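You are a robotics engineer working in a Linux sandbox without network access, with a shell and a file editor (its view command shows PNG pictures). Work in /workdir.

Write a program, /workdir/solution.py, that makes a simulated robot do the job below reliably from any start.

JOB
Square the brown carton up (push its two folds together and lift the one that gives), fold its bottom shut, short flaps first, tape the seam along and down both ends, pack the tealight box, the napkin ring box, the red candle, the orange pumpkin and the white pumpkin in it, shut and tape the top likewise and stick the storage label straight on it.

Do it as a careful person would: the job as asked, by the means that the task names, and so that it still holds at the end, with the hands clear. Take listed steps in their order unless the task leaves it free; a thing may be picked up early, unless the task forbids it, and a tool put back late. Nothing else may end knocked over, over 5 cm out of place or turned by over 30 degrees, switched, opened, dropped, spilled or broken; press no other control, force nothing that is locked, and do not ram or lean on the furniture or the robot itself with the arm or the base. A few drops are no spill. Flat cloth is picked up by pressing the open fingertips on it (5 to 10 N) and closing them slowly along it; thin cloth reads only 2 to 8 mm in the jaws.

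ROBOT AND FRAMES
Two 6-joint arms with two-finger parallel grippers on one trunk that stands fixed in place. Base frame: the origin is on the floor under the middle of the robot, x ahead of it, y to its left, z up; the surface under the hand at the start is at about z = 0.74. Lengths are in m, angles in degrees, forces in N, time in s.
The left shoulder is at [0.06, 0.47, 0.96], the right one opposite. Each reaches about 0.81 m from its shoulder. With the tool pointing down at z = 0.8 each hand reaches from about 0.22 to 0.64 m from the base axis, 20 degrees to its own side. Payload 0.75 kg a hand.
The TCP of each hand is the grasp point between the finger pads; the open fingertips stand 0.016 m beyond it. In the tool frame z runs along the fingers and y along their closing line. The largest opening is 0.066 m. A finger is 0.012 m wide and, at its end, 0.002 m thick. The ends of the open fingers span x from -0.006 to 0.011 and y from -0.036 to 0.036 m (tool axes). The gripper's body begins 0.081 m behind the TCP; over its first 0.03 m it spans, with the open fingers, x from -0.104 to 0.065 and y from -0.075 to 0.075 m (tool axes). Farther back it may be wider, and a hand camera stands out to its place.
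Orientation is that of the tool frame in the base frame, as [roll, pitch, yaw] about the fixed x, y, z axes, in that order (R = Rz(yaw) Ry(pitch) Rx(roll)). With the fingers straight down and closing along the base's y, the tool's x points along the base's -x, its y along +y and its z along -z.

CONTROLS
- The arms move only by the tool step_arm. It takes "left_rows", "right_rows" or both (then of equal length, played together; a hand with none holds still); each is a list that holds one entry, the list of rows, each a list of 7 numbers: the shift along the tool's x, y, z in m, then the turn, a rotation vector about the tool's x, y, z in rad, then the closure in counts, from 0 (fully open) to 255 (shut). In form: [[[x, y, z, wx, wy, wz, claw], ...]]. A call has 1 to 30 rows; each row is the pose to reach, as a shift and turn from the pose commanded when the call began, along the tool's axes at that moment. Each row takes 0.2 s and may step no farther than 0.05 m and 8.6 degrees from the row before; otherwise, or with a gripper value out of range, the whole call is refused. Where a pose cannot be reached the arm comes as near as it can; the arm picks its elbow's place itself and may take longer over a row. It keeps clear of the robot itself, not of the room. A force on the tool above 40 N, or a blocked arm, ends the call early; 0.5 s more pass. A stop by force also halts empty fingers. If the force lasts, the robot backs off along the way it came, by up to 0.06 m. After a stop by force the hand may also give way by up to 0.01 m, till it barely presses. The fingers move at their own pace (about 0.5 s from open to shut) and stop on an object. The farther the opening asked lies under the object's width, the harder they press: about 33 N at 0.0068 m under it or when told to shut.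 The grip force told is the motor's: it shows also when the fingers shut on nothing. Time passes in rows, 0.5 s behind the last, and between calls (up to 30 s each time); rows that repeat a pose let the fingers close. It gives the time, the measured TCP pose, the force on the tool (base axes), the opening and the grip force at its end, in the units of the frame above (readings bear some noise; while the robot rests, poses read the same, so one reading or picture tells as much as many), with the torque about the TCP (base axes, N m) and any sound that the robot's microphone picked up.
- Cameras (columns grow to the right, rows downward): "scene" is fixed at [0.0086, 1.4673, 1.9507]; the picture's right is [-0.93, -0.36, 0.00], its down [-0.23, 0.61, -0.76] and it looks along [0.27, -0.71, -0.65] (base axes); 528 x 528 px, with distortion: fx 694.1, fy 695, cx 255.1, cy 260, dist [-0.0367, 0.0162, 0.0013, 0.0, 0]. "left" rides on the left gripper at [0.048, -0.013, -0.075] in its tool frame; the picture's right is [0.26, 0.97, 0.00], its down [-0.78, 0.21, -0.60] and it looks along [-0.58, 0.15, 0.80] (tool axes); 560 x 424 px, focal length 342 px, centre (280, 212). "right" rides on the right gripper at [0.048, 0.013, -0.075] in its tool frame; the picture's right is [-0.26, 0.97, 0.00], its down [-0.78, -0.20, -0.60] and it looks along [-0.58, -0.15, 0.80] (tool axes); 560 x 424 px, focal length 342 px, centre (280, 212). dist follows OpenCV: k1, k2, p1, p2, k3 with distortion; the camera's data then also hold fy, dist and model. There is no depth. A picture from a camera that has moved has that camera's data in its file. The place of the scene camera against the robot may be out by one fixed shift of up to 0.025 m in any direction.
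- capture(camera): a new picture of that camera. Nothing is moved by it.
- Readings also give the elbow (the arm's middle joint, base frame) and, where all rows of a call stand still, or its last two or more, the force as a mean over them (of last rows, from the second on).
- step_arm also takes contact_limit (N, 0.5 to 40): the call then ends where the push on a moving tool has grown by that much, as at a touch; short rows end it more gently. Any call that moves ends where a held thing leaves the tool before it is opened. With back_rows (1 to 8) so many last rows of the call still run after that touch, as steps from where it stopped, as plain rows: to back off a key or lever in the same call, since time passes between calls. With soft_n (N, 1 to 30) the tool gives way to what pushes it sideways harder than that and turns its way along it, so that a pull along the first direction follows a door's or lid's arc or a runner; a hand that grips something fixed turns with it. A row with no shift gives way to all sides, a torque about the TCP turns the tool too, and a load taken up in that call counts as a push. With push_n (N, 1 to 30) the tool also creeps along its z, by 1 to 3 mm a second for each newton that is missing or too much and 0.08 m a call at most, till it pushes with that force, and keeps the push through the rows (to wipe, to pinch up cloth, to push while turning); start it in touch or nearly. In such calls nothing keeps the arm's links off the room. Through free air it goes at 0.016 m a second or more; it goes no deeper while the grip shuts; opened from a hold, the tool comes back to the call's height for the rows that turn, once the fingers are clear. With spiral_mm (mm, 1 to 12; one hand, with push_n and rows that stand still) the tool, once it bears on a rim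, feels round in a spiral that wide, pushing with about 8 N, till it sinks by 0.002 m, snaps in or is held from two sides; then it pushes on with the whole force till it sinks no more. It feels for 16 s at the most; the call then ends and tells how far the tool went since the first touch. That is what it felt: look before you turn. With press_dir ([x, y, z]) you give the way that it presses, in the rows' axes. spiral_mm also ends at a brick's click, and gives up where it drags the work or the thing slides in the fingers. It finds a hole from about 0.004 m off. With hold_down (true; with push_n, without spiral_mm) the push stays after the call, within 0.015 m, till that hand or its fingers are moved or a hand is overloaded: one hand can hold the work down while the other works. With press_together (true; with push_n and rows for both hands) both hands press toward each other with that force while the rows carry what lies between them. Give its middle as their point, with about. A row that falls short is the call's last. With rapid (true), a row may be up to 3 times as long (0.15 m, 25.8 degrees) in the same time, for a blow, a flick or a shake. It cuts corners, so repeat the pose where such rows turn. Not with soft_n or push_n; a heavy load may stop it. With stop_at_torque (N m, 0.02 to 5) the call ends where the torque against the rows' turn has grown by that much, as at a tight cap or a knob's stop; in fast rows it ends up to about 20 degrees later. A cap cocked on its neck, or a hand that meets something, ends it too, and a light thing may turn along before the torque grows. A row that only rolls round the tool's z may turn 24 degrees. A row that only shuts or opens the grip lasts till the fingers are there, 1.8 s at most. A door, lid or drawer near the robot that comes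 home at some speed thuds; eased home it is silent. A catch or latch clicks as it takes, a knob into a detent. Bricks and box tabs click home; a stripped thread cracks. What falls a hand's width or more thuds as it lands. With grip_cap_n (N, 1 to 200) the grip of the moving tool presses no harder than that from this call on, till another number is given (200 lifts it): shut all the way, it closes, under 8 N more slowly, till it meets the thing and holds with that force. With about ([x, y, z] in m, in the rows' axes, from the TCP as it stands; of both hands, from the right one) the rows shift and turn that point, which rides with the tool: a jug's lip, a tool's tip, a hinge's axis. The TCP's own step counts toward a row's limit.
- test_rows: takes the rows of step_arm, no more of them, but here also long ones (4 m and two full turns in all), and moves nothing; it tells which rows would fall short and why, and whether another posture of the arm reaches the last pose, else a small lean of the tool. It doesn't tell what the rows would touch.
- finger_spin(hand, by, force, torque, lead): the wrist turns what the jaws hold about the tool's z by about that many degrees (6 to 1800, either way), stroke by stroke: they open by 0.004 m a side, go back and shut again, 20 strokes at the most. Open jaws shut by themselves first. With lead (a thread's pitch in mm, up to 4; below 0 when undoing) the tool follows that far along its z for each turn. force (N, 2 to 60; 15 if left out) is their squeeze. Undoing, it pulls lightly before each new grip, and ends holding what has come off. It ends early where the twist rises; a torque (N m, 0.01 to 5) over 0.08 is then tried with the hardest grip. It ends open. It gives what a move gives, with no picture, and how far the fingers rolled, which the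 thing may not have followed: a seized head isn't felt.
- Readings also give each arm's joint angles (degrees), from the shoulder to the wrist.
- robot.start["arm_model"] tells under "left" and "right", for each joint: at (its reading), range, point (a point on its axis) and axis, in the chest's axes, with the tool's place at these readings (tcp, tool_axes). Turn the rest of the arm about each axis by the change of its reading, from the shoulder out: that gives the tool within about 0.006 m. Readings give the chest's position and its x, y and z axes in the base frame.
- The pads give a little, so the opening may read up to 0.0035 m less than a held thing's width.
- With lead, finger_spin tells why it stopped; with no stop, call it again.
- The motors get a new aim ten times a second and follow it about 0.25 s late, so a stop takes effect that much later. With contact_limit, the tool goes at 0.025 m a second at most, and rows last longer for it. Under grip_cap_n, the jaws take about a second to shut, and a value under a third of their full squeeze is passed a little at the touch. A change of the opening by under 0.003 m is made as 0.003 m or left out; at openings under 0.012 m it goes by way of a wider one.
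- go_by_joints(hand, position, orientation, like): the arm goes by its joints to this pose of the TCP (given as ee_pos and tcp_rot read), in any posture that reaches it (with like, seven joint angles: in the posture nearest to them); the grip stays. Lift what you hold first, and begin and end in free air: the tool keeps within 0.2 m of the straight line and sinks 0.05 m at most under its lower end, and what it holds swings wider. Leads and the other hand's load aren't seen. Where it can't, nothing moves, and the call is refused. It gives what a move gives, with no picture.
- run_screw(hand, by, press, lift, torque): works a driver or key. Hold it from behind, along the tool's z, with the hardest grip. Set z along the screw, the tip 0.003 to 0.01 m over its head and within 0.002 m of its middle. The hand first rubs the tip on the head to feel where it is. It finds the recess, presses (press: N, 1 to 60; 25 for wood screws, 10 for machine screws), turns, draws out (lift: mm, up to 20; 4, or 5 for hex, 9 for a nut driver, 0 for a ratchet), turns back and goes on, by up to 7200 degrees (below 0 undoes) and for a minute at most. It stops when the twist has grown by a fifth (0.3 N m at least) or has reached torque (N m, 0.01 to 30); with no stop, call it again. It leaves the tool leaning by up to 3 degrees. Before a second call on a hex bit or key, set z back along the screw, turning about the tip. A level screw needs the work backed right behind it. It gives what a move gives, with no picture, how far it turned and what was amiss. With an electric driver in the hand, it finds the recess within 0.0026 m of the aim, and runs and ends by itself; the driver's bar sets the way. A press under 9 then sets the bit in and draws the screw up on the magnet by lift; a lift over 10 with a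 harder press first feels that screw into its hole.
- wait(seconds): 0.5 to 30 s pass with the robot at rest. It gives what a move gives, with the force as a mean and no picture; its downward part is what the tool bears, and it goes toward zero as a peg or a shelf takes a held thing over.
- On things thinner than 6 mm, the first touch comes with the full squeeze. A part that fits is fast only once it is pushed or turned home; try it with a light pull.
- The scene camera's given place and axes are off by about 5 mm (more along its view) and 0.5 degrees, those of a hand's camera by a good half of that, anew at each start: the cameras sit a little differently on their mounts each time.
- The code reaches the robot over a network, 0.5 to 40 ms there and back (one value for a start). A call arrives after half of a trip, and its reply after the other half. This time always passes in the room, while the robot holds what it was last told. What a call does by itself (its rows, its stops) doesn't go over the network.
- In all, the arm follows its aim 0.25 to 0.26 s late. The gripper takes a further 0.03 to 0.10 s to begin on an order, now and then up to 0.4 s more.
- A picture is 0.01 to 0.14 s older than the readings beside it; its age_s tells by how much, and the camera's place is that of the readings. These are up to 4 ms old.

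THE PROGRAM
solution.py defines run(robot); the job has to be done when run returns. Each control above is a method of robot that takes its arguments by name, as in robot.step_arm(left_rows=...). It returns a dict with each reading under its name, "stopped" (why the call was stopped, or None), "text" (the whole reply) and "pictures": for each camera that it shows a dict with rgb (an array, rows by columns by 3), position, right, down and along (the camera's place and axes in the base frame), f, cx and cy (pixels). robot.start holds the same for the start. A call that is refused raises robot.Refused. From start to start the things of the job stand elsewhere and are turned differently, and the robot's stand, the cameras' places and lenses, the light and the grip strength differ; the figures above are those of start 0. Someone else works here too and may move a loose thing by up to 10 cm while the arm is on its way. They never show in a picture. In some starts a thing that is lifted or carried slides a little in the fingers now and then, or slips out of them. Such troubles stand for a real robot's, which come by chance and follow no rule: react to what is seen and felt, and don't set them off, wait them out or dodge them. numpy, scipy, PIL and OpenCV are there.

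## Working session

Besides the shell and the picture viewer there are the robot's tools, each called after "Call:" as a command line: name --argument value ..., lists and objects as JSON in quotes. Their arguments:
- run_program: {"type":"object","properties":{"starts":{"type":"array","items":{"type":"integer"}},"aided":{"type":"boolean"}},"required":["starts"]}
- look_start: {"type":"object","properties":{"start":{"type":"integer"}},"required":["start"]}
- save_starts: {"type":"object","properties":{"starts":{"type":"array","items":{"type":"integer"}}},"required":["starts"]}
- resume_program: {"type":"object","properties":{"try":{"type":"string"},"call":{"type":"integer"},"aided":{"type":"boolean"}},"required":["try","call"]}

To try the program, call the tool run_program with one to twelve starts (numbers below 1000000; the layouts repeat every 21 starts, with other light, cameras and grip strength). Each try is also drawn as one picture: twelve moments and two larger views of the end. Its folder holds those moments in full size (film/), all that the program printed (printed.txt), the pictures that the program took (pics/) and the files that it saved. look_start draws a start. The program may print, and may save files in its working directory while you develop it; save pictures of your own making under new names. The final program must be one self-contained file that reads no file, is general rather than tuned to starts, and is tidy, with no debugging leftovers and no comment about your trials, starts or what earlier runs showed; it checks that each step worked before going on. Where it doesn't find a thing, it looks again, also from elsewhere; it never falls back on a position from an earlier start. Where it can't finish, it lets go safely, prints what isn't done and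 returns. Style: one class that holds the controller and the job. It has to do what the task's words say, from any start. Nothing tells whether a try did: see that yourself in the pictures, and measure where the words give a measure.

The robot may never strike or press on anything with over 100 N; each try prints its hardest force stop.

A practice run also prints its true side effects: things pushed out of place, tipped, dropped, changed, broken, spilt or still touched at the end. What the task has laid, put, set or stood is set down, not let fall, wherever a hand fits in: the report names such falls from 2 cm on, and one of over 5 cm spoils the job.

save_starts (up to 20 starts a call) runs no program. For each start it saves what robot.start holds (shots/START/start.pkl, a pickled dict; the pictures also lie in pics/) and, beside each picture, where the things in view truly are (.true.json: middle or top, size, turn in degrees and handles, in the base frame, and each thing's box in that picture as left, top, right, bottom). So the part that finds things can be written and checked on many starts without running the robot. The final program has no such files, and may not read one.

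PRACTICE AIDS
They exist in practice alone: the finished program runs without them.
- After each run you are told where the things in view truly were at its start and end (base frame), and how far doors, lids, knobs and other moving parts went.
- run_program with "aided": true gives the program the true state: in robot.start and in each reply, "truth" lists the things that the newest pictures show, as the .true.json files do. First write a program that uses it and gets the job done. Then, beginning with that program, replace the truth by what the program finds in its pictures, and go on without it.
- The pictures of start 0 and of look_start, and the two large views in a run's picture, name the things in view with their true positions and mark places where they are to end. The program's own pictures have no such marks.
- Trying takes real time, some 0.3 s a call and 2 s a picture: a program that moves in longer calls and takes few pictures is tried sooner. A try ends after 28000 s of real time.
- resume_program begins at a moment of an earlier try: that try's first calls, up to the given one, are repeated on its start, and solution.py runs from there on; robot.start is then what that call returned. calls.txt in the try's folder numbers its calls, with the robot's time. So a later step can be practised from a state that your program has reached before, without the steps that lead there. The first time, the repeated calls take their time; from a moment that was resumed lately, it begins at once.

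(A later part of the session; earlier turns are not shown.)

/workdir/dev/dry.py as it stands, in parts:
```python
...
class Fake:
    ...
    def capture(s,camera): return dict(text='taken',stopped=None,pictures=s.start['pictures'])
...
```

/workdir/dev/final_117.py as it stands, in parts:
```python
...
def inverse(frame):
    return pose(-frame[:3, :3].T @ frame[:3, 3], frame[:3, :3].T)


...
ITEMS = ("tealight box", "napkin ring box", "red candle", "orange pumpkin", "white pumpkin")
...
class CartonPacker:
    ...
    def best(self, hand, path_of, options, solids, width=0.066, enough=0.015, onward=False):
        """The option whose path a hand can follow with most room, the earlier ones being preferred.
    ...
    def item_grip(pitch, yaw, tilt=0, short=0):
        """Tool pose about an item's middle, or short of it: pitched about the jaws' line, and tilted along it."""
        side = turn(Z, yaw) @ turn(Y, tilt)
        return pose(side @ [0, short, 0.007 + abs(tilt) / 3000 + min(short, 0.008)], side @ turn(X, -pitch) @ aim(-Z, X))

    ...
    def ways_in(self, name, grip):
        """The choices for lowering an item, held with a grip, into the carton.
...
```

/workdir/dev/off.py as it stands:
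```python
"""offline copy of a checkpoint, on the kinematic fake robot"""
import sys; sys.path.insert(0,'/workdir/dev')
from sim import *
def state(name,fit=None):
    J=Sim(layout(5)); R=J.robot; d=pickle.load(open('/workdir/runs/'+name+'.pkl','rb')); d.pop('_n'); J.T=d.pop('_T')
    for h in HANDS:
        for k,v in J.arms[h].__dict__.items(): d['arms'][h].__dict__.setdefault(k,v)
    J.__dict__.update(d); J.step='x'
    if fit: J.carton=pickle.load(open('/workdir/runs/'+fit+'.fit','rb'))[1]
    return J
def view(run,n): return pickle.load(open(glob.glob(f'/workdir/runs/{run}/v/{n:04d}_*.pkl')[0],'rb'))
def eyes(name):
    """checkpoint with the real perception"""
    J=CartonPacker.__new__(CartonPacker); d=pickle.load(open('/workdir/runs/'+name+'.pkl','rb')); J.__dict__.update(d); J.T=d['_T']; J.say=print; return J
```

View /tmp/v117a.jpg

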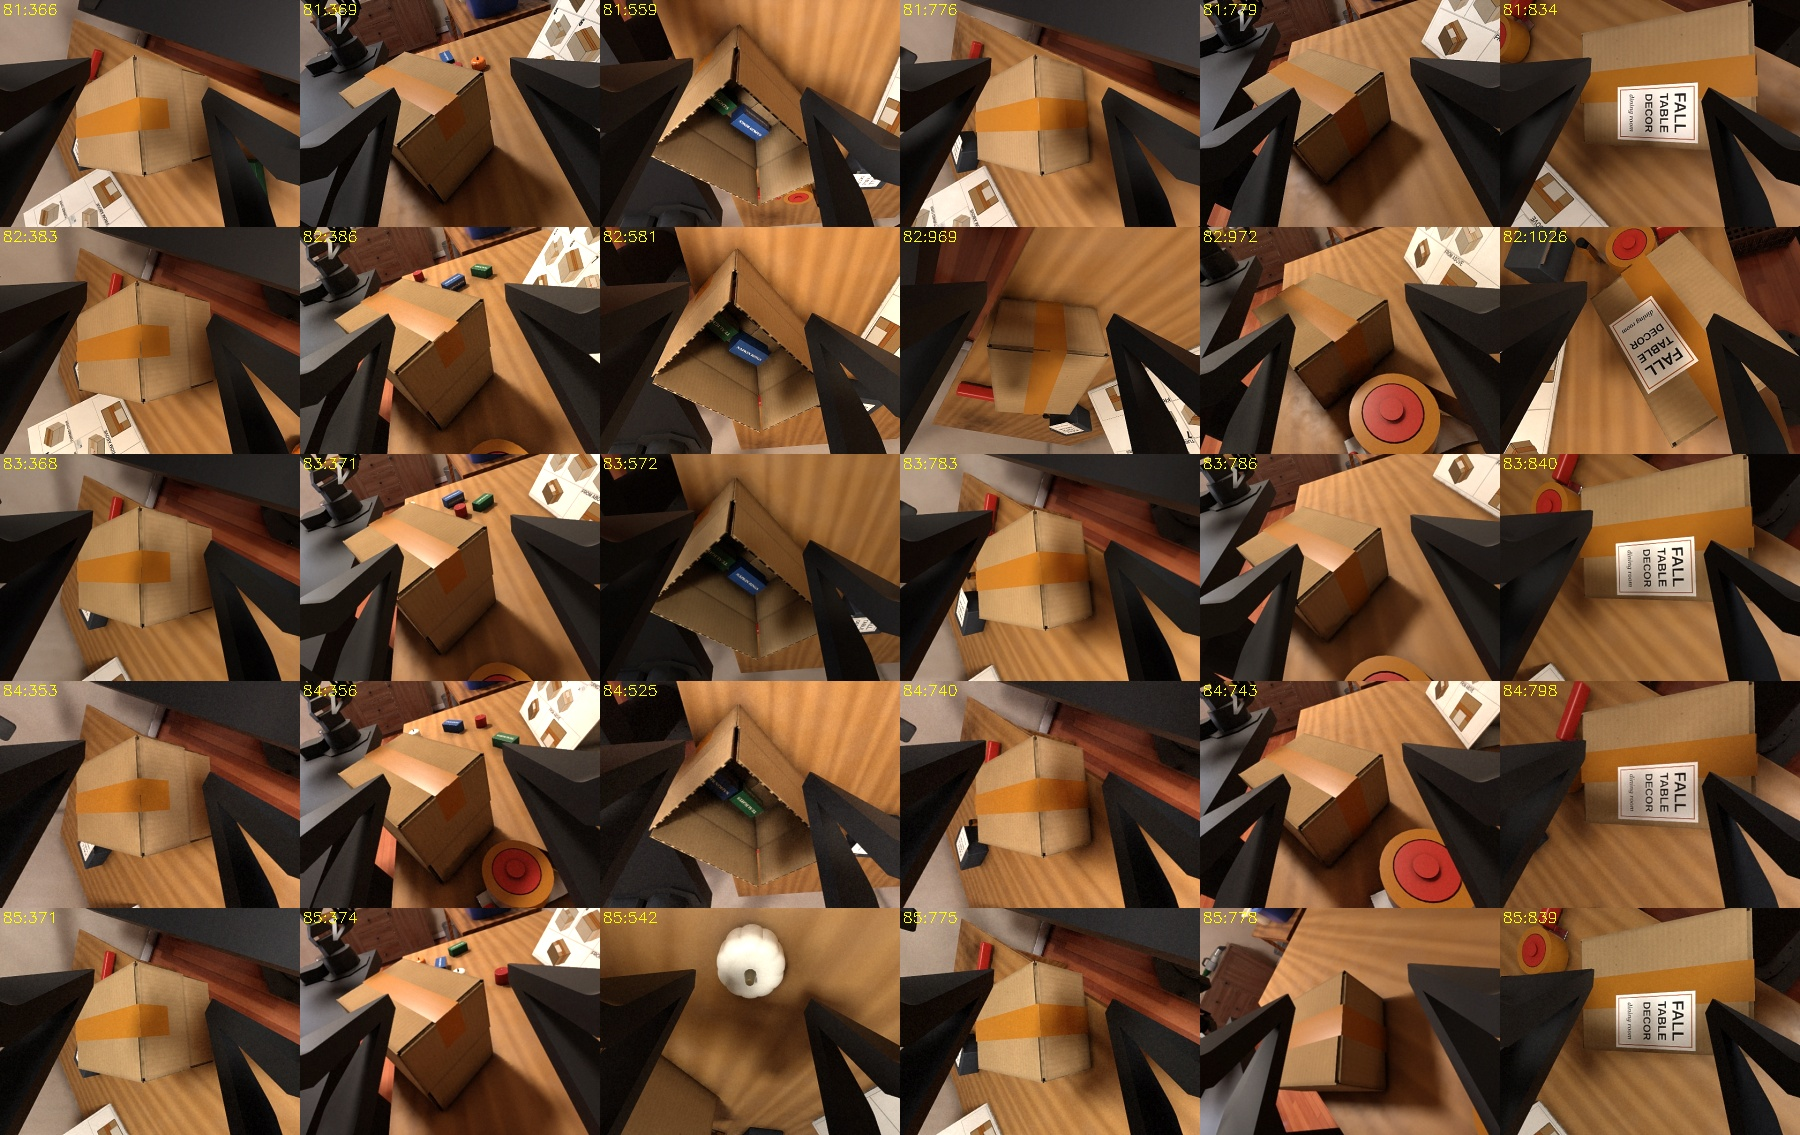

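View /tmp/v117b.jpg

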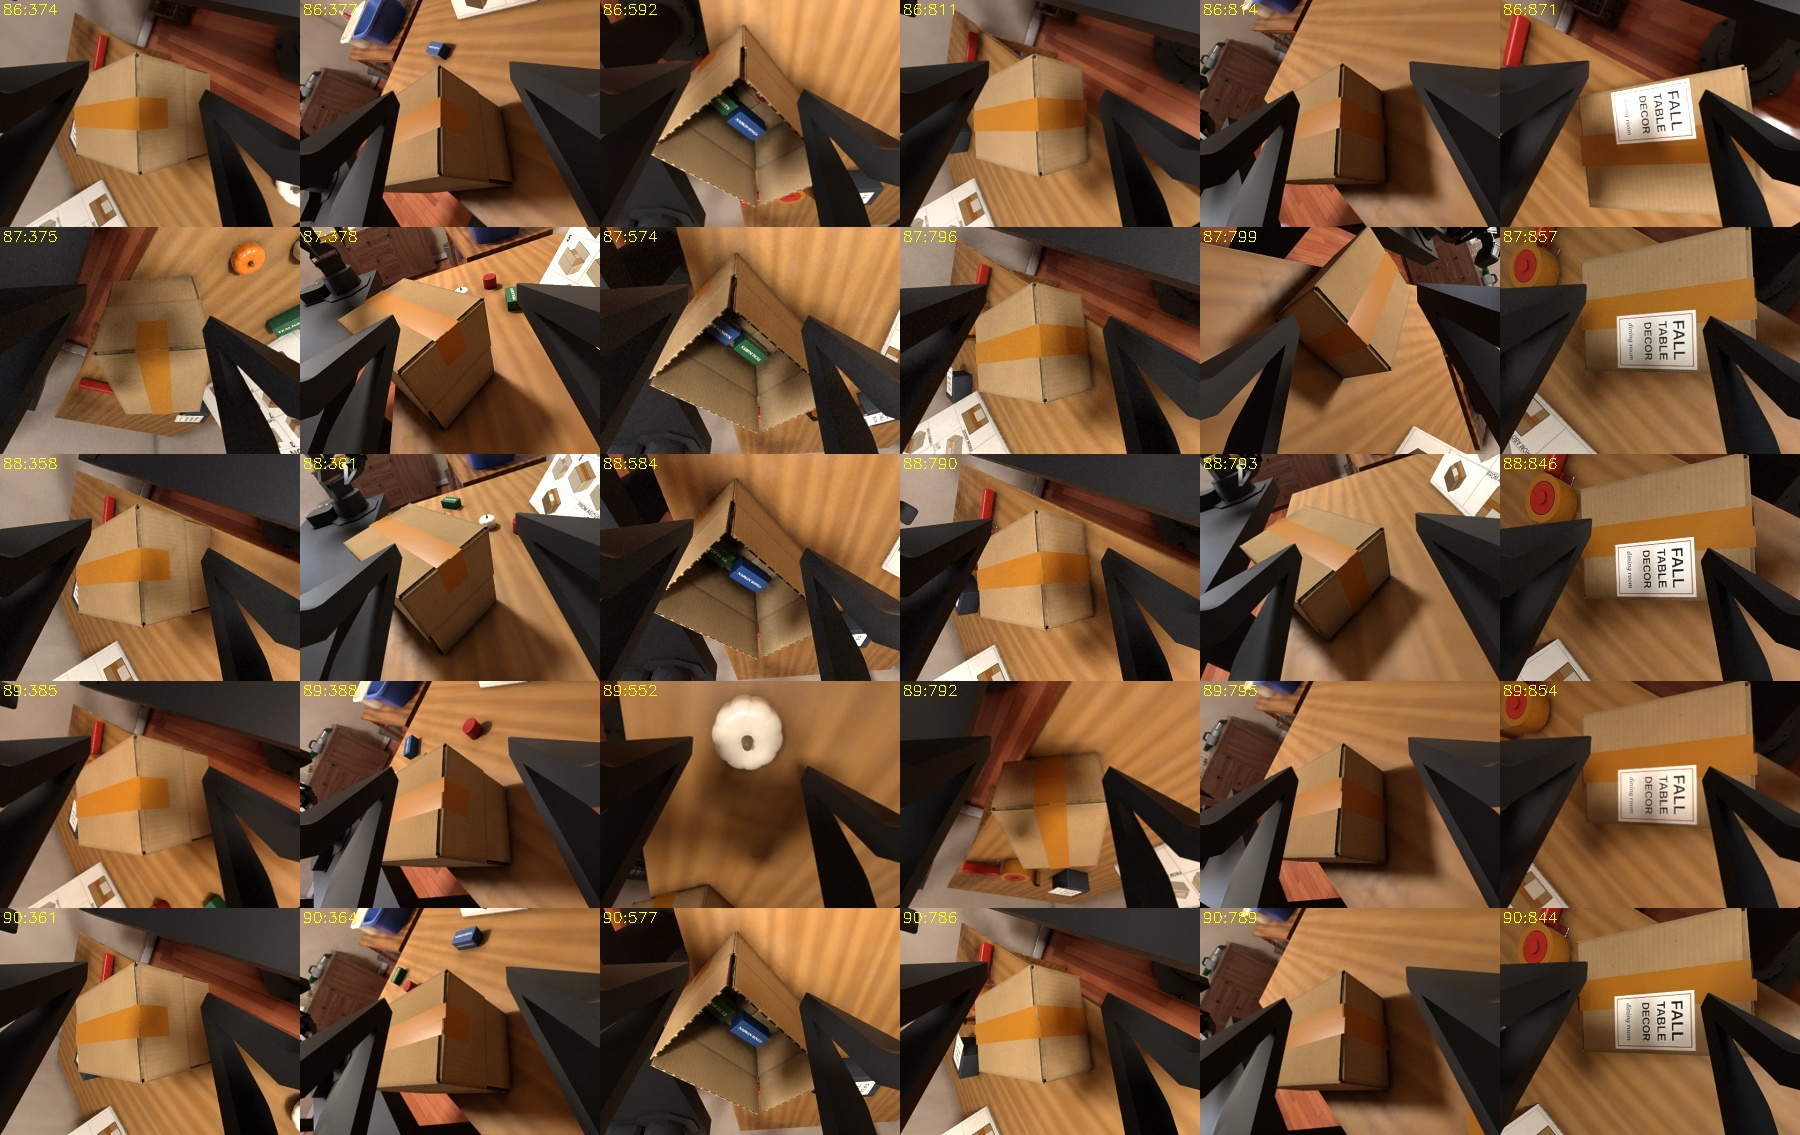

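View /tmp/v117c.jpg

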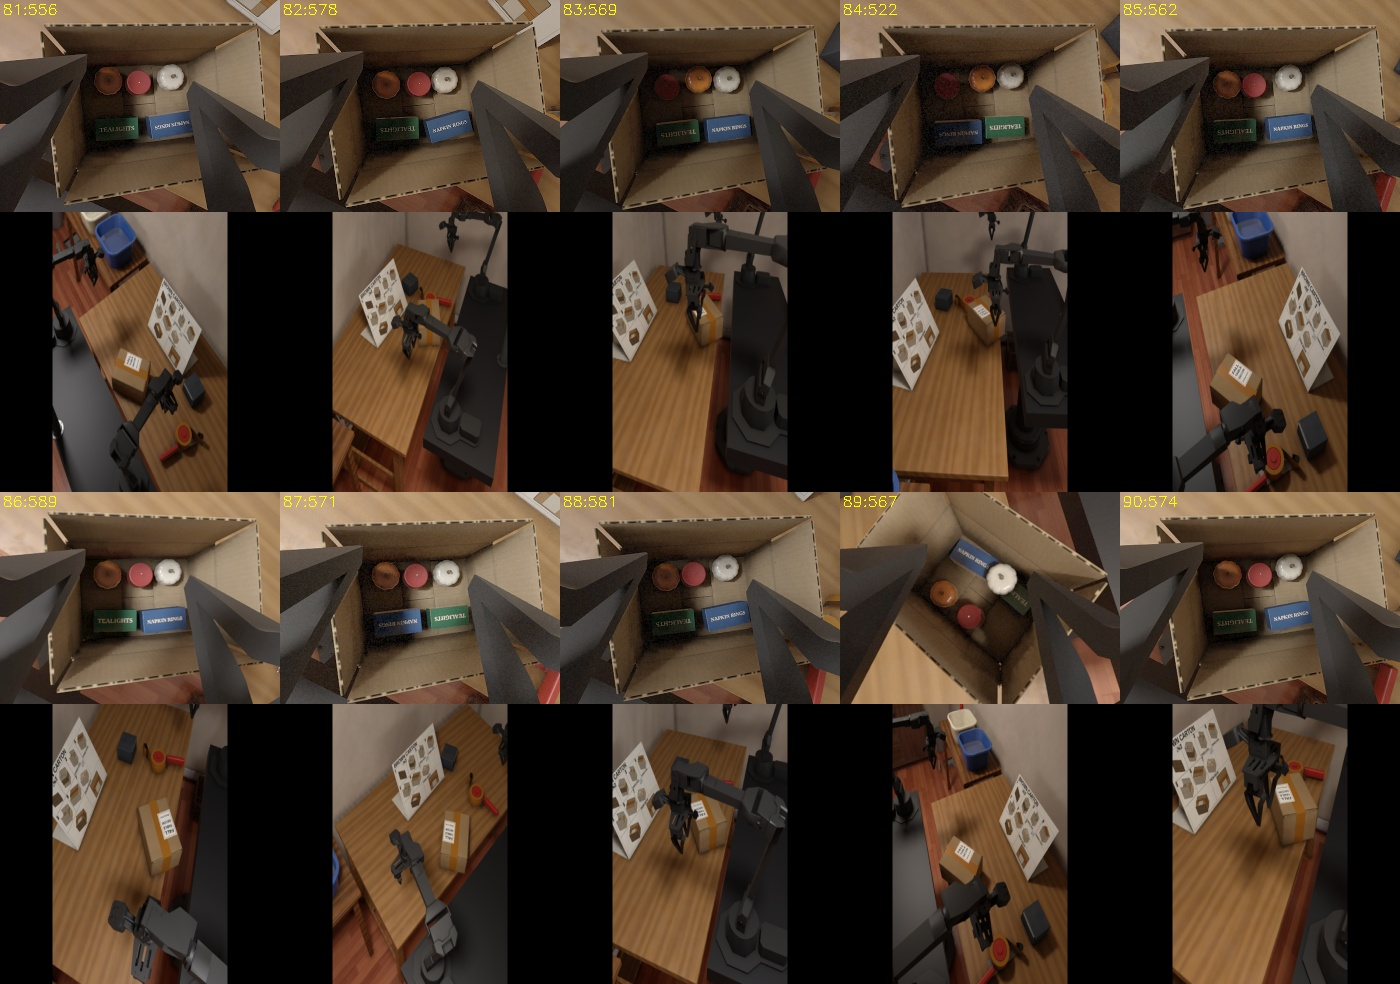

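```bash
cd /workdir/runs/117_start89; ls pics | grep png | awk -F_ '$1>=535 && $1<=600' | tr '\n' ' '; python3 - <<'E'
import cv2,glob,numpy as np,os
fs=[f for f in sorted(glob.glob('pics/*.png')) if 540<=int(os.path.basename(f).split('_')[0])<=590][:9]
ims=[]
for f in fs:
    im=cv2.imread(f); im=cv2.resize(im,(560,424)); im=np.clip(im*1.5,0,255).astype('uint8'); cv2.putText(im,os.path.basename(f),(4,20),0,.7,(0,255,255),2); ims.append(im)
while len(ims)%3: ims.append(ims[0]*0)
cv2.imwrite('/tmp/v89.jpg',np.vstack([np.hstack(ims[i:i+3]) for i in range(0,len(ims),3)]))
E
cat /workdir/src/60_pack.py
```

```text
546_left.png 550_left.png 552_left.png 557_right.png 567_left.png 570_left.png 573_right.png 579_left.png 580_right.png 597_left.png 600_right.png 
    # ---------------------------------------------------------------- packing

    @staticmethod
    def item_grip(pitch, yaw, tilt=0, short=0):
        """Tool pose about an item's middle, or short of it: pitched about the jaws' line, and tilted along it."""
        side = turn(Z, yaw) @ turn(Y, tilt)
        return pose(side @ [0, short, 0.007 + abs(tilt) / 3000 + min(short, 0.008)], side @ turn(X, -pitch) @ aim(-Z, X))

    def inside(self, frame):
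        """Whether a thing lies within the carton's walls."""
        return (np.abs(apply(inverse(self.carton.frame), frame[:3, 3])) < (*HALF, CREASE[0])).all()

    def ways_in(self, name, grip):
        """The choices for lowering an item, held with a grip, into the carton.

        The hand leans across the carton, so that its rail stays in the middle while its fingers reach one of two rows.
        """
        points, half = apply(grip, SHAPES[name][0][1]), SHAPES[name][0][1].max(0)
        outline = [point * [1, 1, 0] for point in block_points(-half, half) if name not in ROUND or np.hypot(*point[:2]) < half[0] + 0.001]
        packed = self.contents()
        walls = [block(frame, -half, half + 0.2 * X) for frame, half in carton_solids(self.carton)[:8]]

        def held(row, pitch):
            return turn(Y, -23 * row) @ turn(X, -pitch) @ aim(-Z, X)

        def lower(level, row, y, pitch):
            rotation = held(row, pitch)
            bottom = FLOOR + 0.002 + level - CREASE[0] - (points @ rotation.T)[:, 2].min()
            return [self.carton.frame @ pose([0.035 * row, along, z], turned) for along, z, turned in (
                (min(y, 0), 0.19, held(row, 35)), (y, 0.1, rotation), (y, bottom + 0.02, rotation), (y, bottom, rotation))]

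        def is_free(level, row, y):
            return clearance(apply(self.carton.frame @ pose([0.045 * row, y, level - 0.026], turn(Z, 90)), outline), packed) > -0.004

        def choices(places):
            free = [(level, row, y) for level, row, y in places if is_free(level, row, y) and not (level and is_free(0, row, y))]
            return self.packer, lower, [(*place, pitch) for place in free for pitch in (0, 10, 20, 25, 30, -6)
                                        if (held(place[1], pitch) @ grip[:3, 2])[2] > (0.86 if name in ROUND else 0.91)], packed + walls, 0.056

        usual = choices([(0, 1, y) for y in (0.06, 0.004, -0.054, -0.062)] if name in ROUND else [(0, -1, y) for y in (0.048, -0.05)])
        if usual[2] and (self.packer == "left" or self.can(*usual)):
            return usual
        beside, on_top = (choices(itertools.product([level], (-1, 1), np.arange(-0.07, 0.061, 0.01))) for level in (0, 0.04))
        return beside if not packed or self.can(*beside) else on_top

    def ways_to_take(self, name):
        """The choices for taking an item squarely, with a grip that also fits into the carton."""
        def take(*angles):
            grip = self.things[name] @ self.item_grip(*angles)
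            return [grip @ pose(-0.06 * Z), grip, pose(0.06 * Z) @ grip]

        plans = {pitch: self.best(*self.ways_in(name, inverse(self.item_grip(pitch, 90)))) for pitch in (0, 10, 20, 30, 40)}
        most = max(plan.room if plan else -1 for plan in plans.values())
        if most < -0.012:
            raise Unfinished(f"no free place for the {name} is within reach")
        pitches = [pitch for pitch, plan in plans.items() if plan and plan.room > min(most, 0) - 0.003]
        yaws = range(0, 360, 20) if name in ROUND else (90, -90)
        return self.packer, take, list(itertools.product(pitches, yaws)), self.room("table", name)

    def take_item(self, name, ways):
        """Grip an item in one of the ways that ways(name) gives, and tell the rest of that path."""
        hand = self.packer
        self.arms[hand].claw, self.arms[hand].point = OPEN, TIP * Z
        path = self.come_to(hand, name, lambda: self.begin(*ways(name))).path
        self.move(0.06, exact=True, **{hand: path[1]})
        self.grasp(hand, name, 11)
        return path[2:]

    def ways_to_shift(self, name):
        """The choices for moving an item to a free spot near the packing arm.

        A box that can only be gripped askew is not lifted, but turned on the table to point more toward that arm.
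        An item that only the fingertips reach is drawn nearer.
        """
        hand, start, solids = self.packer, self.things[name], self.room("table", name)
        spots = [np.array([x, -SIDE[hand] * y, start[2, 3]])
                 for x in np.arange(self.table_edge + 0.07, 0.64, 0.03) for y in np.arange(0.17, 0.55, 0.03)]
        spots = [spot for spot in spots if np.linalg.norm(spot - SHOULDER[hand]) < 0.61 and clearance(spot[None], solids, 0.1) > 0.06]
        spots.sort(key=lambda spot: abs(np.linalg.norm(spot - start[:3, 3]) - 0.08))
        home = (SHOULDER[hand] - start[:3, 3]) * [1, 1, 0]
        nearer = max((start[:3, 3] + 0.045 * turn(Z, bearing) @ unit(home) for bearing in (0, 25, -25, 50, -50)),
                     key=lambda spot: clearance(spot[None], solids))

        def shift(angles, spot=start[:3, 3], lift=0.001, yaw=0):
            grip = start @ self.item_grip(*angles)
            end = pose(spot, turn(Z, yaw)) @ pose(-start[:3, 3]) @ grip
            return [grip @ pose(-0.06 * Z), grip, pose(lift * Z) @ grip, pose(lift * Z) @ end, end]

        def askew(angles):
            return np.hypot(angles[1] % 180 - 90, angles[2]) * (name not in ROUND)

        def turned(angles, share):
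            along, across, _ = home @ start[:3, :3] @ turn(Z, angles[1] + 90)
            return angles, nearer if np.linalg.norm(home) > 0.67 else start[:3, 3], 0.001, share * np.degrees(np.arctan(across / along))

        grips = itertools.product((0, 20, 30, 40), range(0, 360, 10), (0,) if name in ROUND else (0, 12, -12, 22, -22, 26, -26))
        grips = sorted((grip for grip in grips if askew(grip) < 40), key=askew)
        square = self.best(hand, shift, [(grip,) for grip in grips if askew(grip) < 13], solids)
        if square and square.room > -0.008:
            return hand, shift, [(*square.option, spot, lift) for lift in (0.048, 0.002) for spot in spots[:10]], solids
        turning = hand, shift, [turned(grip, share) for shares in ((0.85, 0.5), (0.2,)) for grip in grips for share in shares], solids
        if self.best(*turning):
            return turning
        far = itertools.product((0.004, 0.012, 0.018, 0.024 if name in ROUND else 0.04), (50, 60), range(0, 360, 10))
        return hand, shift, [((pitch, yaw, 0, short), nearer) for short, pitch, yaw in far if askew((pitch, yaw, 0)) < 35], solids

    def shift_item(self, name):
        hand = self.packer
        self.move(0.08, exact=True, **{hand: self.take_item(name, self.ways_to_shift)})
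        self.release(hand)
        self.move(**{hand: self.goal(hand) @ pose(-0.06 * Z)})

    def clear_way(self):
        """Bring items aside that the standing carton would cut off from the left hand."""
        if self.arms["left"].holds:
            self.set_down("left")
        for name in 5 * ITEMS:
            way = np.linspace(SHOULDER["left"][:2], self.things[name][:2, 3])
            if np.linalg.norm(way - WORK_PLACE, axis=1).min() < 0.16:
                self.shift_item(name)

    def look_inside(self, name, near, within):
        """Look down into the open carton, bring its place up to date and tell whether an item shows in it, if only in the shade."""
        view = self.view_of("left", apply(self.carton.frame, -0.04 * Z), 0, 80, 0.36)
        carton, quality = self.fit_carton([view], self.carton, 0.005, 2, 0, 2)
        self.report_carton(carton, quality, [view])
        if quality < FAIR_FIT or gap(carton.frame, self.carton.frame)[0] > 0.004:
            self.see_carton(("left", "left"), skew=0)
        return any(self.recognise(name, [picture], near, within) and self.inside(self.things[name])
                   for picture in (view, altered(view, rgb=cv2.convertScaleAbs(view.rgb, alpha=2.2), tints=None)))

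    def watch_carton(self, hand):
        """Station a hand where it has the carton in view and is out of the other one's way."""
        self.aim_camera(hand, self.carton.frame[:3, 3] + 0.06 * Z, 10, 45, 0.46)

    def pack(self, name):
        """Take an item from the table, with the hand on its side, and set it down in a free place in the carton."""
        arm = self.arms[self.packer]
        if arm.holds and (self.troubles > 1 or not self.can(*self.ways_in(name, arm.grip))):
            self.set_down(self.packer)
        if not arm.holds:
            if self.troubles:
                if self.look_inside(name, self.carton.frame, 0.14):
                    return self.note_packed(name)
                self.locate(self.packer, name)
                self.rest(*HANDS)
            self.packer = "left" if self.things[name][1, 3] > 0.02 else "right"
            self.arrange("packing")
            self.watch_carton(OTHER[self.packer])
            for _ in range(5):
                if self.can(*self.ways_to_take(name)):
                    break
                self.shift_item(name)
            self.move(0.08, **{self.packer: self.take_item(name, self.ways_to_take)})
        else:
            self.see_carton([OTHER[self.packer]] * 2, skew=0)
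            self.watch_carton(OTHER[self.packer])
        self.put_in(self.packer, name)

    def put_in(self, hand, name):
        """Set the item that a hand holds down in the carton."""
        arm = self.arms[hand]
        plan = self.begin(*self.ways_in(name, arm.grip))
        path, row = plan.path, plan.option[1]
        self.check_carton(OTHER[hand])
        for tool in path[1:]:
            self.settle(hand)
            self.move(0.07, 30, **{hand: tool})
            self.st("in", hand[0])
            if self.tool(hand)[2, 3] > tool[2, 3] + 0.012:
                raise Unfinished(f"the {name} does not go down into the carton")
        if arm.width < ITEM_WIDTH[0]:
            raise Unfinished(f"the {name} is no longer in the hand")
        self.release(hand, min(arm.width + 0.013, 0.064))
        self.things[name] = pose(0.008 * row * self.carton.frame[:3, 0]) @ self.things[name]
        self.move(0.08, 30, **{hand: path[-2::-1]})
        if hand == "right":
            self.rest(hand)
        self.look_inside(name, self.things[name], 0.025)
        self.note_packed(name)

    def note_packed(self, name):
        self.packed[name] = inverse(self.carton.frame) @ self.things.pop(name)
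```

View /tmp/v89.jpg

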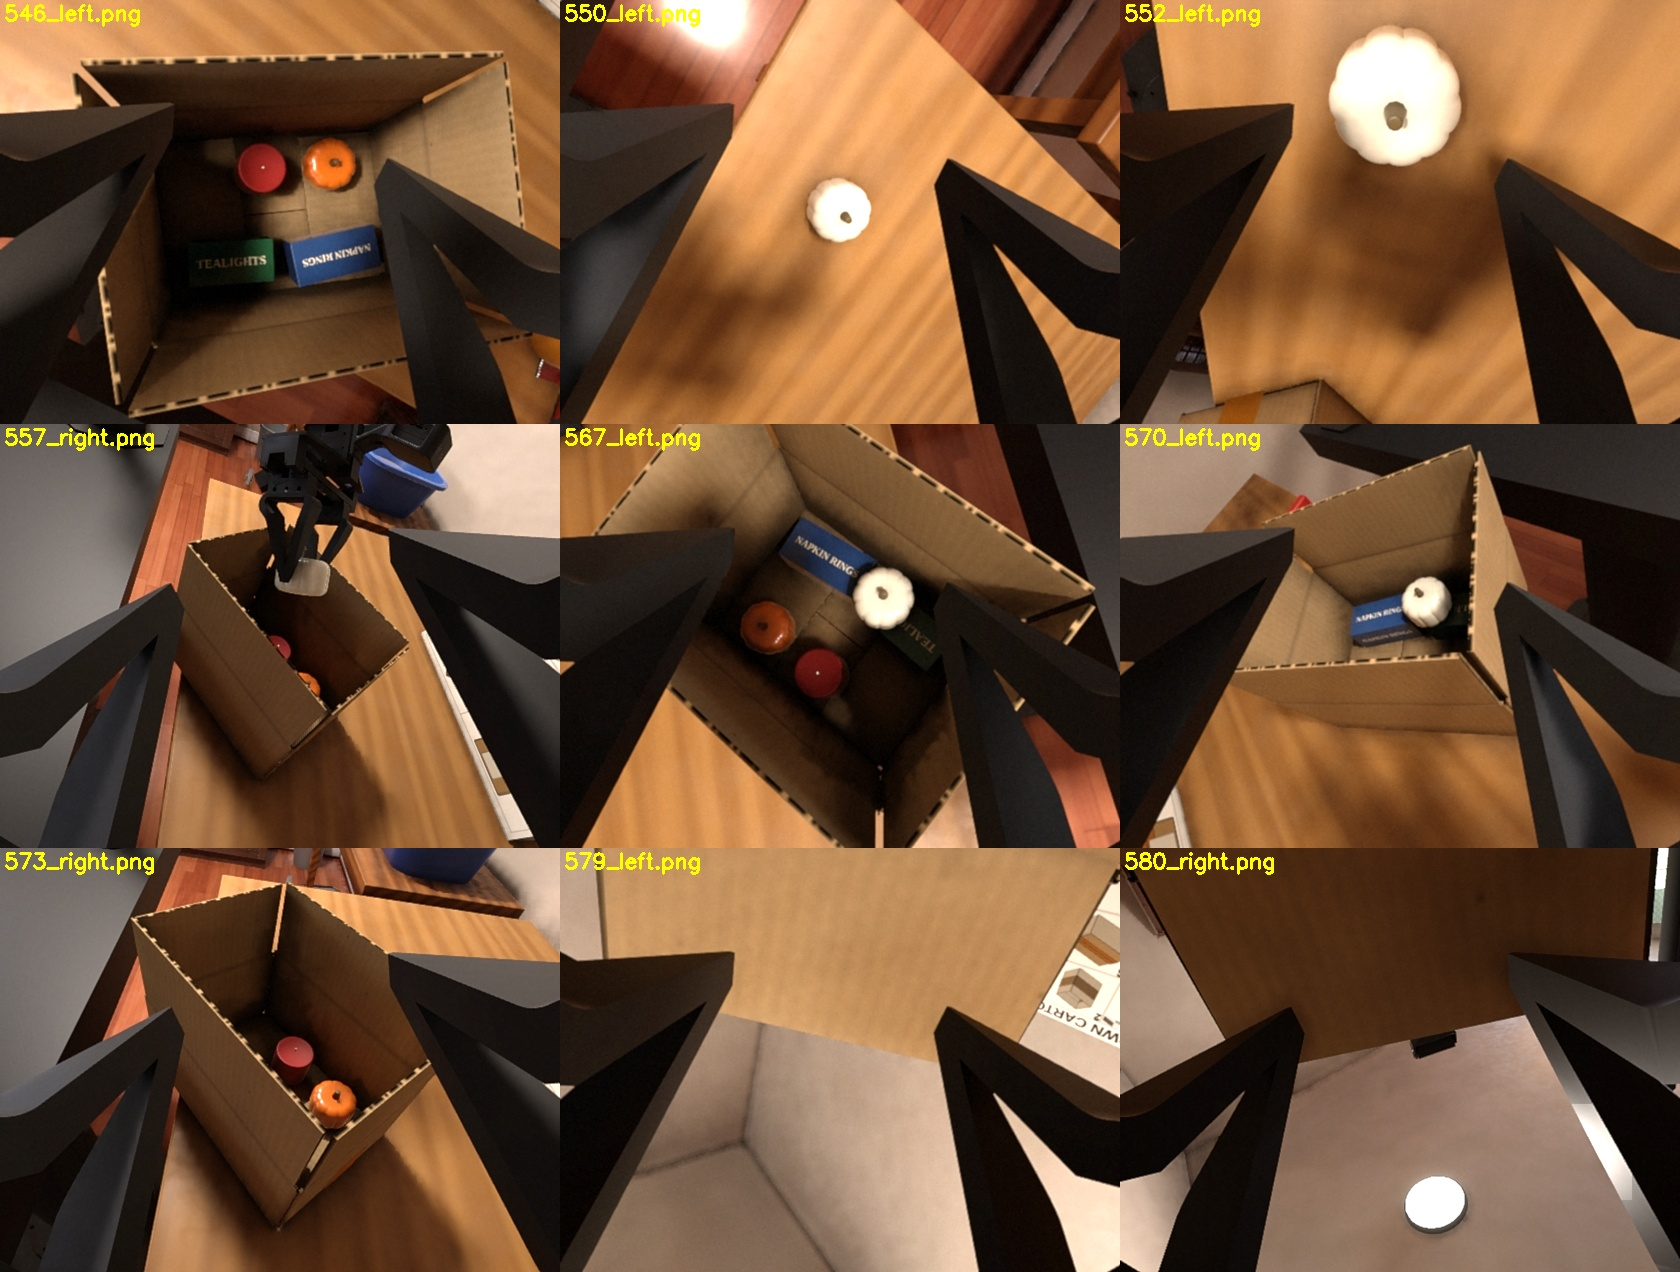

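```bash
cd /workdir; sed -n 696,708p runs/117_start89/calls.txt | cut -c1-200; cat > solution.py <<'E'
import numpy as np, cv2, pickle
def run(robot):
    s=robot.start
    print(s['text'][:1500])
    pickle.dump({k:v for k,v in s.items() if k!='pictures'},open('stop.pkl','wb'))
    ims=[]
    for c in ('scene','left','right'):
        p=robot.capture(camera=c)['pictures'][c]['rgb'][...,::-1]
        ims.append(cv2.resize(p,None,fx=528/p.shape[0],fy=528/p.shape[0]))
    cv2.imwrite('stop.jpg',np.hstack(ims))
E
grep -n "def move" -A48 src/10_ctrl.py; grep -n "def play" -A62 src/10_ctrl.py
```

```text
696 1169.4 s step_arm
697 1170.5 s step_arm
698 1171.7 s step_arm
699 1173.0 s step_arm
700 1174.5 s step_arm
701 1178.5 s step_arm
702 1185.0 s step_arm
703 1185.7 s go_by_joints
704 1186.4 s go_by_joints
705 1187.1 s go_by_joints
706 1187.9 s go_by_joints
707 1191.4 s wait
708 1192.1 s step_arm
384:    def move(self, speed=0.15, spin=50, exact=False, pushes=None, **paths):
385-        """Move hands through true tool poses, as in move(left=pose, right=[pose, pose])."""
386-        paths = {hand: [path] if isinstance(path, np.ndarray) else list(path) for hand, path in paths.items()}
387-        self.play(self.track({hand: self.arms[hand].goal for hand in paths}, paths, speed, spin), pushes)
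388-        if exact:
389-            self.settle(*paths)
390-
391-    def swing(self, **routes):
392-        """Move hands through free air by turning their joints evenly from posture to posture."""
393-        tracks = {}
394-        for hand, route in routes.items():
395-            arm = self.arms[hand]
396-            arm.trim, arm.push = np.zeros(6), np.zeros(3)
397-            tracks[hand] = stages([arm.goal, *route], 0.5 if arm.holds else 1.0)
398-        self.play(tracks)
399-
400-    def settle(self, *hands, tolerance=0.0015):
401-        """In free air, trim the command till the tools are where they are meant to be."""
402-        for _ in range(3):
403-            off = [hand for hand in hands
404-                   if gap(self.tool(hand), self.goal(hand))[0] > tolerance and not self.stalls(hand, self.arms[hand].goal)]
405-            if not off:
406-                return
407-            for hand in off:
408-                arm = self.arms[hand]
409-                error = arm.goal - arm.read
410-                arm.trim = arm.trim + np.clip(error, -0.03, 0.03) * np.where(error * arm.lean > 0, 0.9, 0.3)
411-                arm.lean = np.clip(arm.lean + error / np.radians(0.15), -1, 1)
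412-            self.play({hand: [self.arms[hand].goal] for hand in off})
413-
414-    def claw(self, rows=3, cap=None, **closures):
415-        """Set grippers, as in claw(left=SHUT)."""
416-        for hand, closure in closures.items():
417-            self.arms[hand].claw = float(closure)
418-        options = {} if cap is None else {"grip_cap_n": cap}
419-        self.play({hand: [self.arms[hand].goal] * rows for hand in closures}, **options)
420-
421-    def press(self, rows=3, **forces):
422-        """Change the forces that hands exert where they are, as in press(left=-5 * Z)."""
423-        self.play({hand: [self.arms[hand].goal] * rows for hand in forces}, forces)
424-
425-    def feel(self, way, most, *hands):
426-        """Move hands along a way in small steps, till each is held back by what it touches; tell whether they all are."""
427-        def strain(hand):
428-            return np.array([(self.goal(hand) - self.tool(hand))[:3, 3] @ way, -self.arms[hand].force @ way])
429-
430-        limits = {hand: strain(hand) + (0.01, 15) for hand in hands}
431-        for _ in range(int(most / 0.002)):
432-            before = {hand: strain(hand) for hand in hands}
320:    def play(self, tracks, pushes=None, jolts=2, **options):
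321-        """Run joint tracks (hand -> postures, one a row) together.
322-
323-        pushes gives the forces that hands are to exert by the last row, and from then on.
324-        jolts is how often the move is taken up again after a stop by force at a hand that pushes on purpose.
325-        """
326-        count = max(len(track) for track in tracks.values())
327-        ramps = {hand: np.linspace(arm.push, (pushes or {}).get(hand, arm.push), count + 1)[1:] for hand, arm in self.arms.items()}
328-        steps = {hand: np.pad(tracks.get(hand, [arm.goal]), ((0, count), (0, 0)), "edge")[:count] for hand, arm in self.arms.items()}
329-        for first in range(0, count, 30):
330-            rows = {f"{hand}_rows": [self.rows(hand, steps[hand][first:first + 30], ramps[hand][first:])] for hand in tracks}
331-            reply = self.note(self.robot.step_arm(**rows, rapid=True, **options))
332-            short = re.findall(r"(left|right) hand out of reach", reply["text"])
333-            self.berth += 0.01 * ("meet the robot's body" in reply["text"])
334-            if reply["stopped"] or any(np.abs(self.arms[hand].read - self.arms[hand].goal).max() > 0.6 for hand in short):
335-                self.relax()
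336-                jolt = re.search(r"row (\d+) \((left|right) hand\): the force", reply["stopped"] or "")
337-                if not (jolts and jolt and ramps[jolt[2]].any()):
338-                    raise Unfinished(f"a move fell short: {reply['stopped'] or 'out of reach'}")
339-                row = first + int(jolt[1]) - 1
340-                self.play({hand: np.linspace(arm.goal, steps[hand][row], 5) for hand, arm in self.arms.items()},
341-                          {hand: ramps[hand][row] * (0.8 if hand == jolt[2] else 1) for hand in HANDS}, jolts - 1)
342-                return self.play({hand: steps[hand][row:] for hand in tracks}, pushes, jolts - 1, **options)
343-            for hand in short:
344-                self.jump(hand, self.arms[hand].goal)
345-
346-    def rows(self, hand, track, pushes):
347-        """The rows that lead a hand along a track while it exerts these forces."""
348-        arm, rows = self.arms[hand], []
349-        origin = inverse(arm.sent)
350-        for q, arm.push in zip(track, pushes):
351-            arm.sent = self.command(hand, q)
352-            step = origin @ arm.sent
353-            rows.append([*step[:3, 3].tolist(), *rotvec(step[:3, :3]).tolist(), arm.claw])
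354-        return rows
355-
356-    def relax(self):
357-        """Let both hands stay where they are, without pushing."""
358-        for hand, arm in self.arms.items():
359-            arm.goal, arm.lean, arm.push = arm.read, np.zeros(6), np.zeros(3)
360-            self.jump(hand, arm.read)
361-
362-    def track(self, starts, paths, speed, spin, margin=0.01):
363-        """Joint tracks that lead the tools from postures along straight lines through poses, in step with each other."""
364-        last = {hand: self.tool_at(hand, q) for hand, q in starts.items()}
365-        tracks = {hand: [q] for hand, q in starts.items()}
366-        for k in range(max(len(path) for path in paths.values())):
367-            ends = {hand: path[min(k, len(path) - 1)] for hand, path in paths.items()}
368-            time = max(np.max(np.divide(gap(last[hand], end), (speed, spin))) for hand, end in ends.items())
369-            done, shares = 0, list(np.linspace(1, 0, int(time / ROW_TIME - 1e-6) + 1, endpoint=False))
370-            while shares:
371-                row = {hand: self.posture(hand, blend(last[hand], end, shares[-1]), tracks[hand][-1], margin)
372-                       for hand, end in ends.items()}
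373-                if all(np.abs(q - tracks[hand][-1]).max() < 0.28 for hand, q in row.items()):
374-                    done = shares.pop()
375-                    for hand, q in row.items():
376-                        tracks[hand].append(q)
377-                elif shares[-1] - done > 1e-4:
378-                    shares.append((shares[-1] + done) / 2)
379-                else:
380-                    raise Unfinished("a wrist cannot follow its way")
381-            last = ends
382-        return {hand: track[1:] for hand, track in tracks.items()}
```

Call:
resume_program --try "117_start89" --call 702 --aided true

```text
start 89: the program ran to its end; ended at 1185 s after 3 calls; force stops 1, the hardest at 40 N; side effects: tape gun is still touched; picture: runs/118_start89/film.png
truly, at the start (base frame, m): brown carton middle [0.45, -0.015, 0.742], turned -90.0 degrees; tealight box middle [0.5, 0.196, 0.758], turned 86.0 degrees; brown carton inside top [0.4, -0.015, 0.828], turned -90.0 degrees; napkin ring box middle [0.525, 0.389, 0.76], turned -142.0 degrees; red candle middle [0.638, 0.074, 0.761], turned 149.0 degrees; orange pumpkin middle [0.412, 0.186, 0.762], turned -51.0 degrees; white pumpkin middle [0.377, 0.388, 0.762], turned 151.0 degrees; storage label middle [0.675, -0.44, 0.815], turned -90.0 degrees; brown carton left bottom flap middle [0.355, 0.02, 0.749], turned to 0.0 degrees (shut 90.0, open 0.0); brown carton back bottom flap middle [0.351, -0.185, 0.752], turned to 0.0 degrees (shut 90.0, open 0.0); brown carton left wall middle [0.45, 0.02, 0.749], turned to 2.0 degrees (shut 90.0, open 0.0); brown carton front bottom flap middle [0.351, -0.015, 0.742], turned to 0.0 degrees (shut 90.0, open 0.0); brown carton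 right bottom flap middle [0.355, -0.22, 0.745], turned to -0.0 degrees (shut 90.0, open 0.0); brown carton back wall middle [0.45, -0.185, 0.752], turned to 178.0 degrees (shut 90.0, open 0.0); brown carton left top flap middle [0.545, 0.02, 0.749], turned to 0.0 degrees (shut 90.0, open 0.0); brown carton right wall middle [0.45, -0.22, 0.745], turned to 2.0 degrees (shut 90.0, open 0.0)
truly, at the end (base frame, m): storage label middle [0.675, -0.44, 0.815], turned -90.0 degrees; red tape gun middle [0.588, -0.371, 1.075], turned -162.0 degrees; label feeder middle [0.701, -0.44, 0.777], turned -90.0 degrees; brown carton right wall middle [0.451, -0.135, 0.797], turned to 88.5 degrees (shut 90.0, open 0.0); brown carton back top flap middle [0.345, -0.065, 0.853], turned to 90.2 degrees (shut 90.0, open 0.0); brown carton left top flap middle [0.333, 0.027, 0.849], turned to 90.0 degrees (shut 90.0, open 0.0); brown carton left wall middle [0.306, 0.061, 0.797], turned to 88.5 degrees (shut 90.0, open 0.0)
truly, parts that move: brown carton left bottom flap turns from 90 (shut) to 0 (open) degrees: 0 at the start, 0 to 130.5 on the way, 89.7 at the end; brown carton back bottom flap turns from 90 (shut) to 0 (open) degrees: 0 at the start, -0.2 to 90.3 on the way, 90 at the end; brown carton left wall turns from 90 (shut) to 0 (open) degrees: 2 at the start, 2 to 135 on the way, 88.5 at the end; brown carton front bottom flap turns from 90 (shut) to 0 (open) degrees: 0 at the start, 0 to 90.3 on the way, 90 at the end; brown carton right bottom flap turns from 90 (shut) to 0 (open) degrees: -0 at the start, -0 to 128.2 on the way, 89.7 at the end; brown carton back wall turns from 90 (shut) to 0 (open) degrees: 178 at the start, 45 to 178 on the way, 91.5 at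 the end; brown carton left top flap turns from 90 (shut) to 0 (open) degrees: 0 at the start, 0 to 127.6 on the way, 90 at the end; brown carton right wall turns from 90 (shut) to 0 (open) degrees: 2 at the start, 2 to 135 on the way, 88.5 at the end
time: 1185.0
left_ee_pos: [0.3373, 0.4195, 1.0662]
left_tcp_rot: [180.0, -0.1, -179.7]
left_force: [1.2, 0.1, 0.9]
left_moment: [-0.02, 0.12, 0.02]
left_width: 0.0659
left_finger_force: 0.0
left_joint angles: [10.3, -14.5, 0.0, 104.4, 0.0, 90.3, 10.6]
left_elbow: [0.0429, 0.4729, 1.265]
right_ee_pos: [0.6248, -0.3312, 1.081]
right_tcp_rot: [-86.4, 20.2, -158.0]
right_force: [3.5, 1.5, -3.1]
right_moment: [0.01, -0.26, 0.04]
right_width: 0.0218
right_finger_force: 25.7
right_joint angles: [33.3, 61.7, 0.0, 24.5, 85.7, -102.4, -164.4]
right_elbow: [0.3041, -0.3089, 1.05]
right joints allow a turn about the tool's z of: [340.0, -10.0]
chest position: [0.0001, -0.0003, 0.9601]
chest axes: [[1.0, 0.0, -0.0001], [0.0, 1.0, 0.0001], [0.0001, -0.0001, 1.0]]
heard: snap
stops so far: 1, the hardest at 40 N
stopped in row 26 (right hand): the force on the tool passed its limit at 40 N (the readings are from after the stop); the commanded pose is now the measured one
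```

View /workdir/runs/118_start89/stop.jpg

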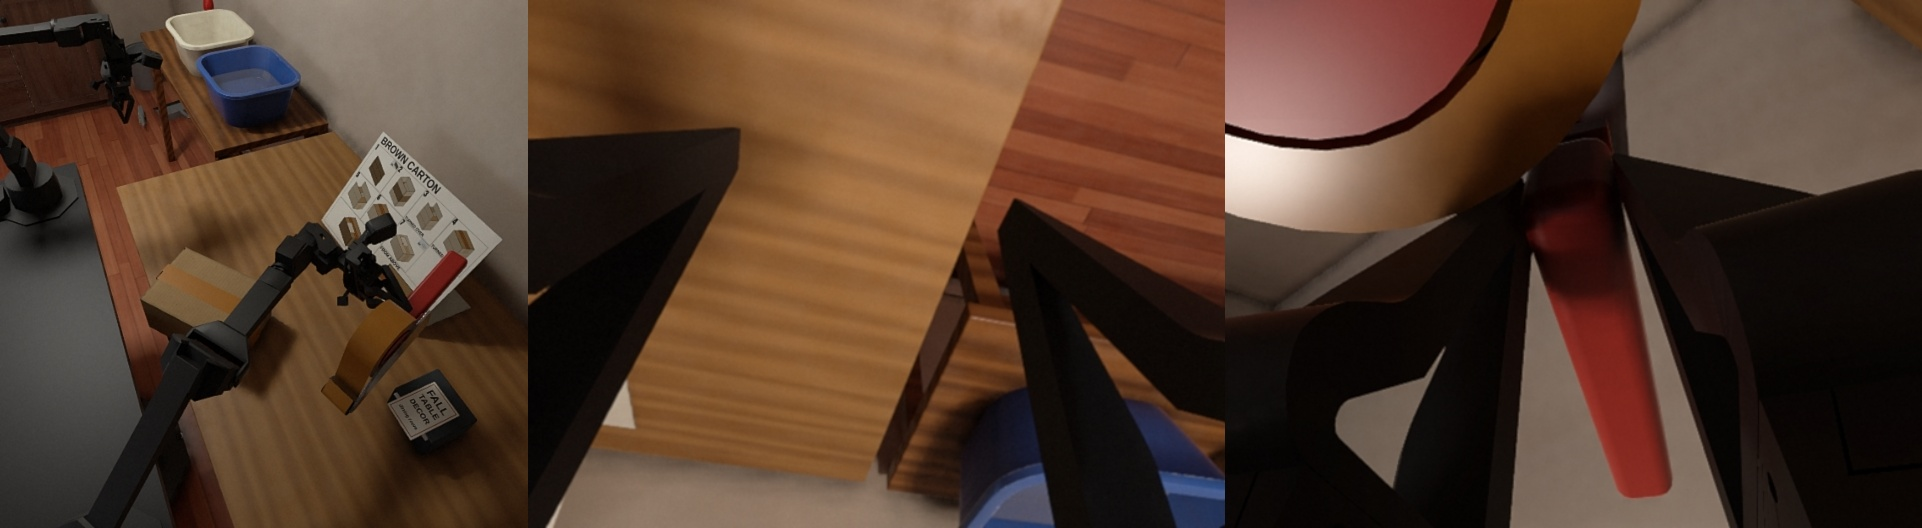

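```bash
cd /workdir/dev; cp final_117.py ../solution.py; cat > _e.py <<'E'
from off import *
for s in (72,73,75,76,77,79,80):
    J=state(f'114_start{s}/pack_red'); name=ITEMS[3]
    print(s,'candle',J.packed[ITEMS[2]][:2,3].round(3),end=' ')
    K=state(f'114_start{s}/pack_white'); print([K.packed[n][1,3].round(3).item() for n in ITEMS[2:]])
    for nm in ITEMS[2:4]:
      J=state(f'114_start{s}/pack_napkin')
      out=[]
      for y in (.076,.068,.06,.004,-.054,-.062):
        r=[]
        for gp in (0,10,20,30):
            h,lower,opts,sol,w=J.ways_in(nm,inverse(J.item_grip(gp,90)))
            p=J.best(h,lower,[(0,1,y,o[3]) for o in opts if o[2]==opts[0][2]],sol,w)
            r.append(p.room if p else -.099)
        out.append('%d:%.1f'%(y*1e3,max(r)*1e3))
      print('   ',nm,*out)
E
python3 _e.py
```

```text
72 candle [0.045 0.001] [0.001, 0.064, -0.067]
    red candle 76:-14.7 68:-6.7 60:0.9 4:2.3 -54:-2.3 -62:-3.8
    orange pumpkin 76:-14.7 68:-6.7 60:0.9 4:2.3 -54:-2.3 -62:-3.8
73 candle [ 0.049 -0.001] [-0.001, -0.062, 0.063]
    red candle 76:-14.9 68:-6.9 60:0.7 4:4.6 -54:-0.5 -62:-2.6
    orange pumpkin 76:-14.9 68:-6.9 60:0.7 4:4.4 -54:-1.3 -62:-2.6
75 candle [0.045 0.001] [0.001, 0.061, -0.061]
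    red candle 76:-14.1 68:-6.1 60:1.8 4:3.0 -54:-3.5 -62:-3.8
    orange pumpkin 76:-13.9 68:-6.2 60:1.8 4:3.1 -54:-3.5 -62:-5.0
76 candle [ 0.045 -0.002] [-0.002, 0.062, -0.06]
    red candle 76:-14.5 68:-6.5 60:1.3 4:4.3 -54:-1.5 -62:-1.5
    orange pumpkin 76:-14.5 68:-6.5 60:1.3 4:4.3 -54:-1.5 -62:-1.5
77 candle [0.045 0.012] [0.012, 0.061, -0.062]
    red candle 76:-14.6 68:-6.7 60:0.9 4:2.1 -54:-2.5 -62:-4.1
    orange pumpkin 76:-14.6 68:-6.7 60:1.0 4:2.1 -54:-2.5 -62:-4.4
79 candle [0.046 0.001] [0.001, 0.066, -0.065]
    red candle 76:-16.1 68:-8.3 60:-0.9 4:3.2 -54:-2.2 -62:-2.8
    orange pumpkin 76:-16.1 68:-8.3 60:-0.8 4:3.0 -54:-2.2 -62:-4.1
80 candle [0.043 0.002] [0.002, -0.055, 0.066]
    red candle 76:-14.4 68:-6.4 60:1.2 4:3.0 -54:-1.4 -62:-3.0
    orange pumpkin 76:-14.4 68:-6.4 60:1.2 4:3.1 -54:-1.4 -62:-3.0
```

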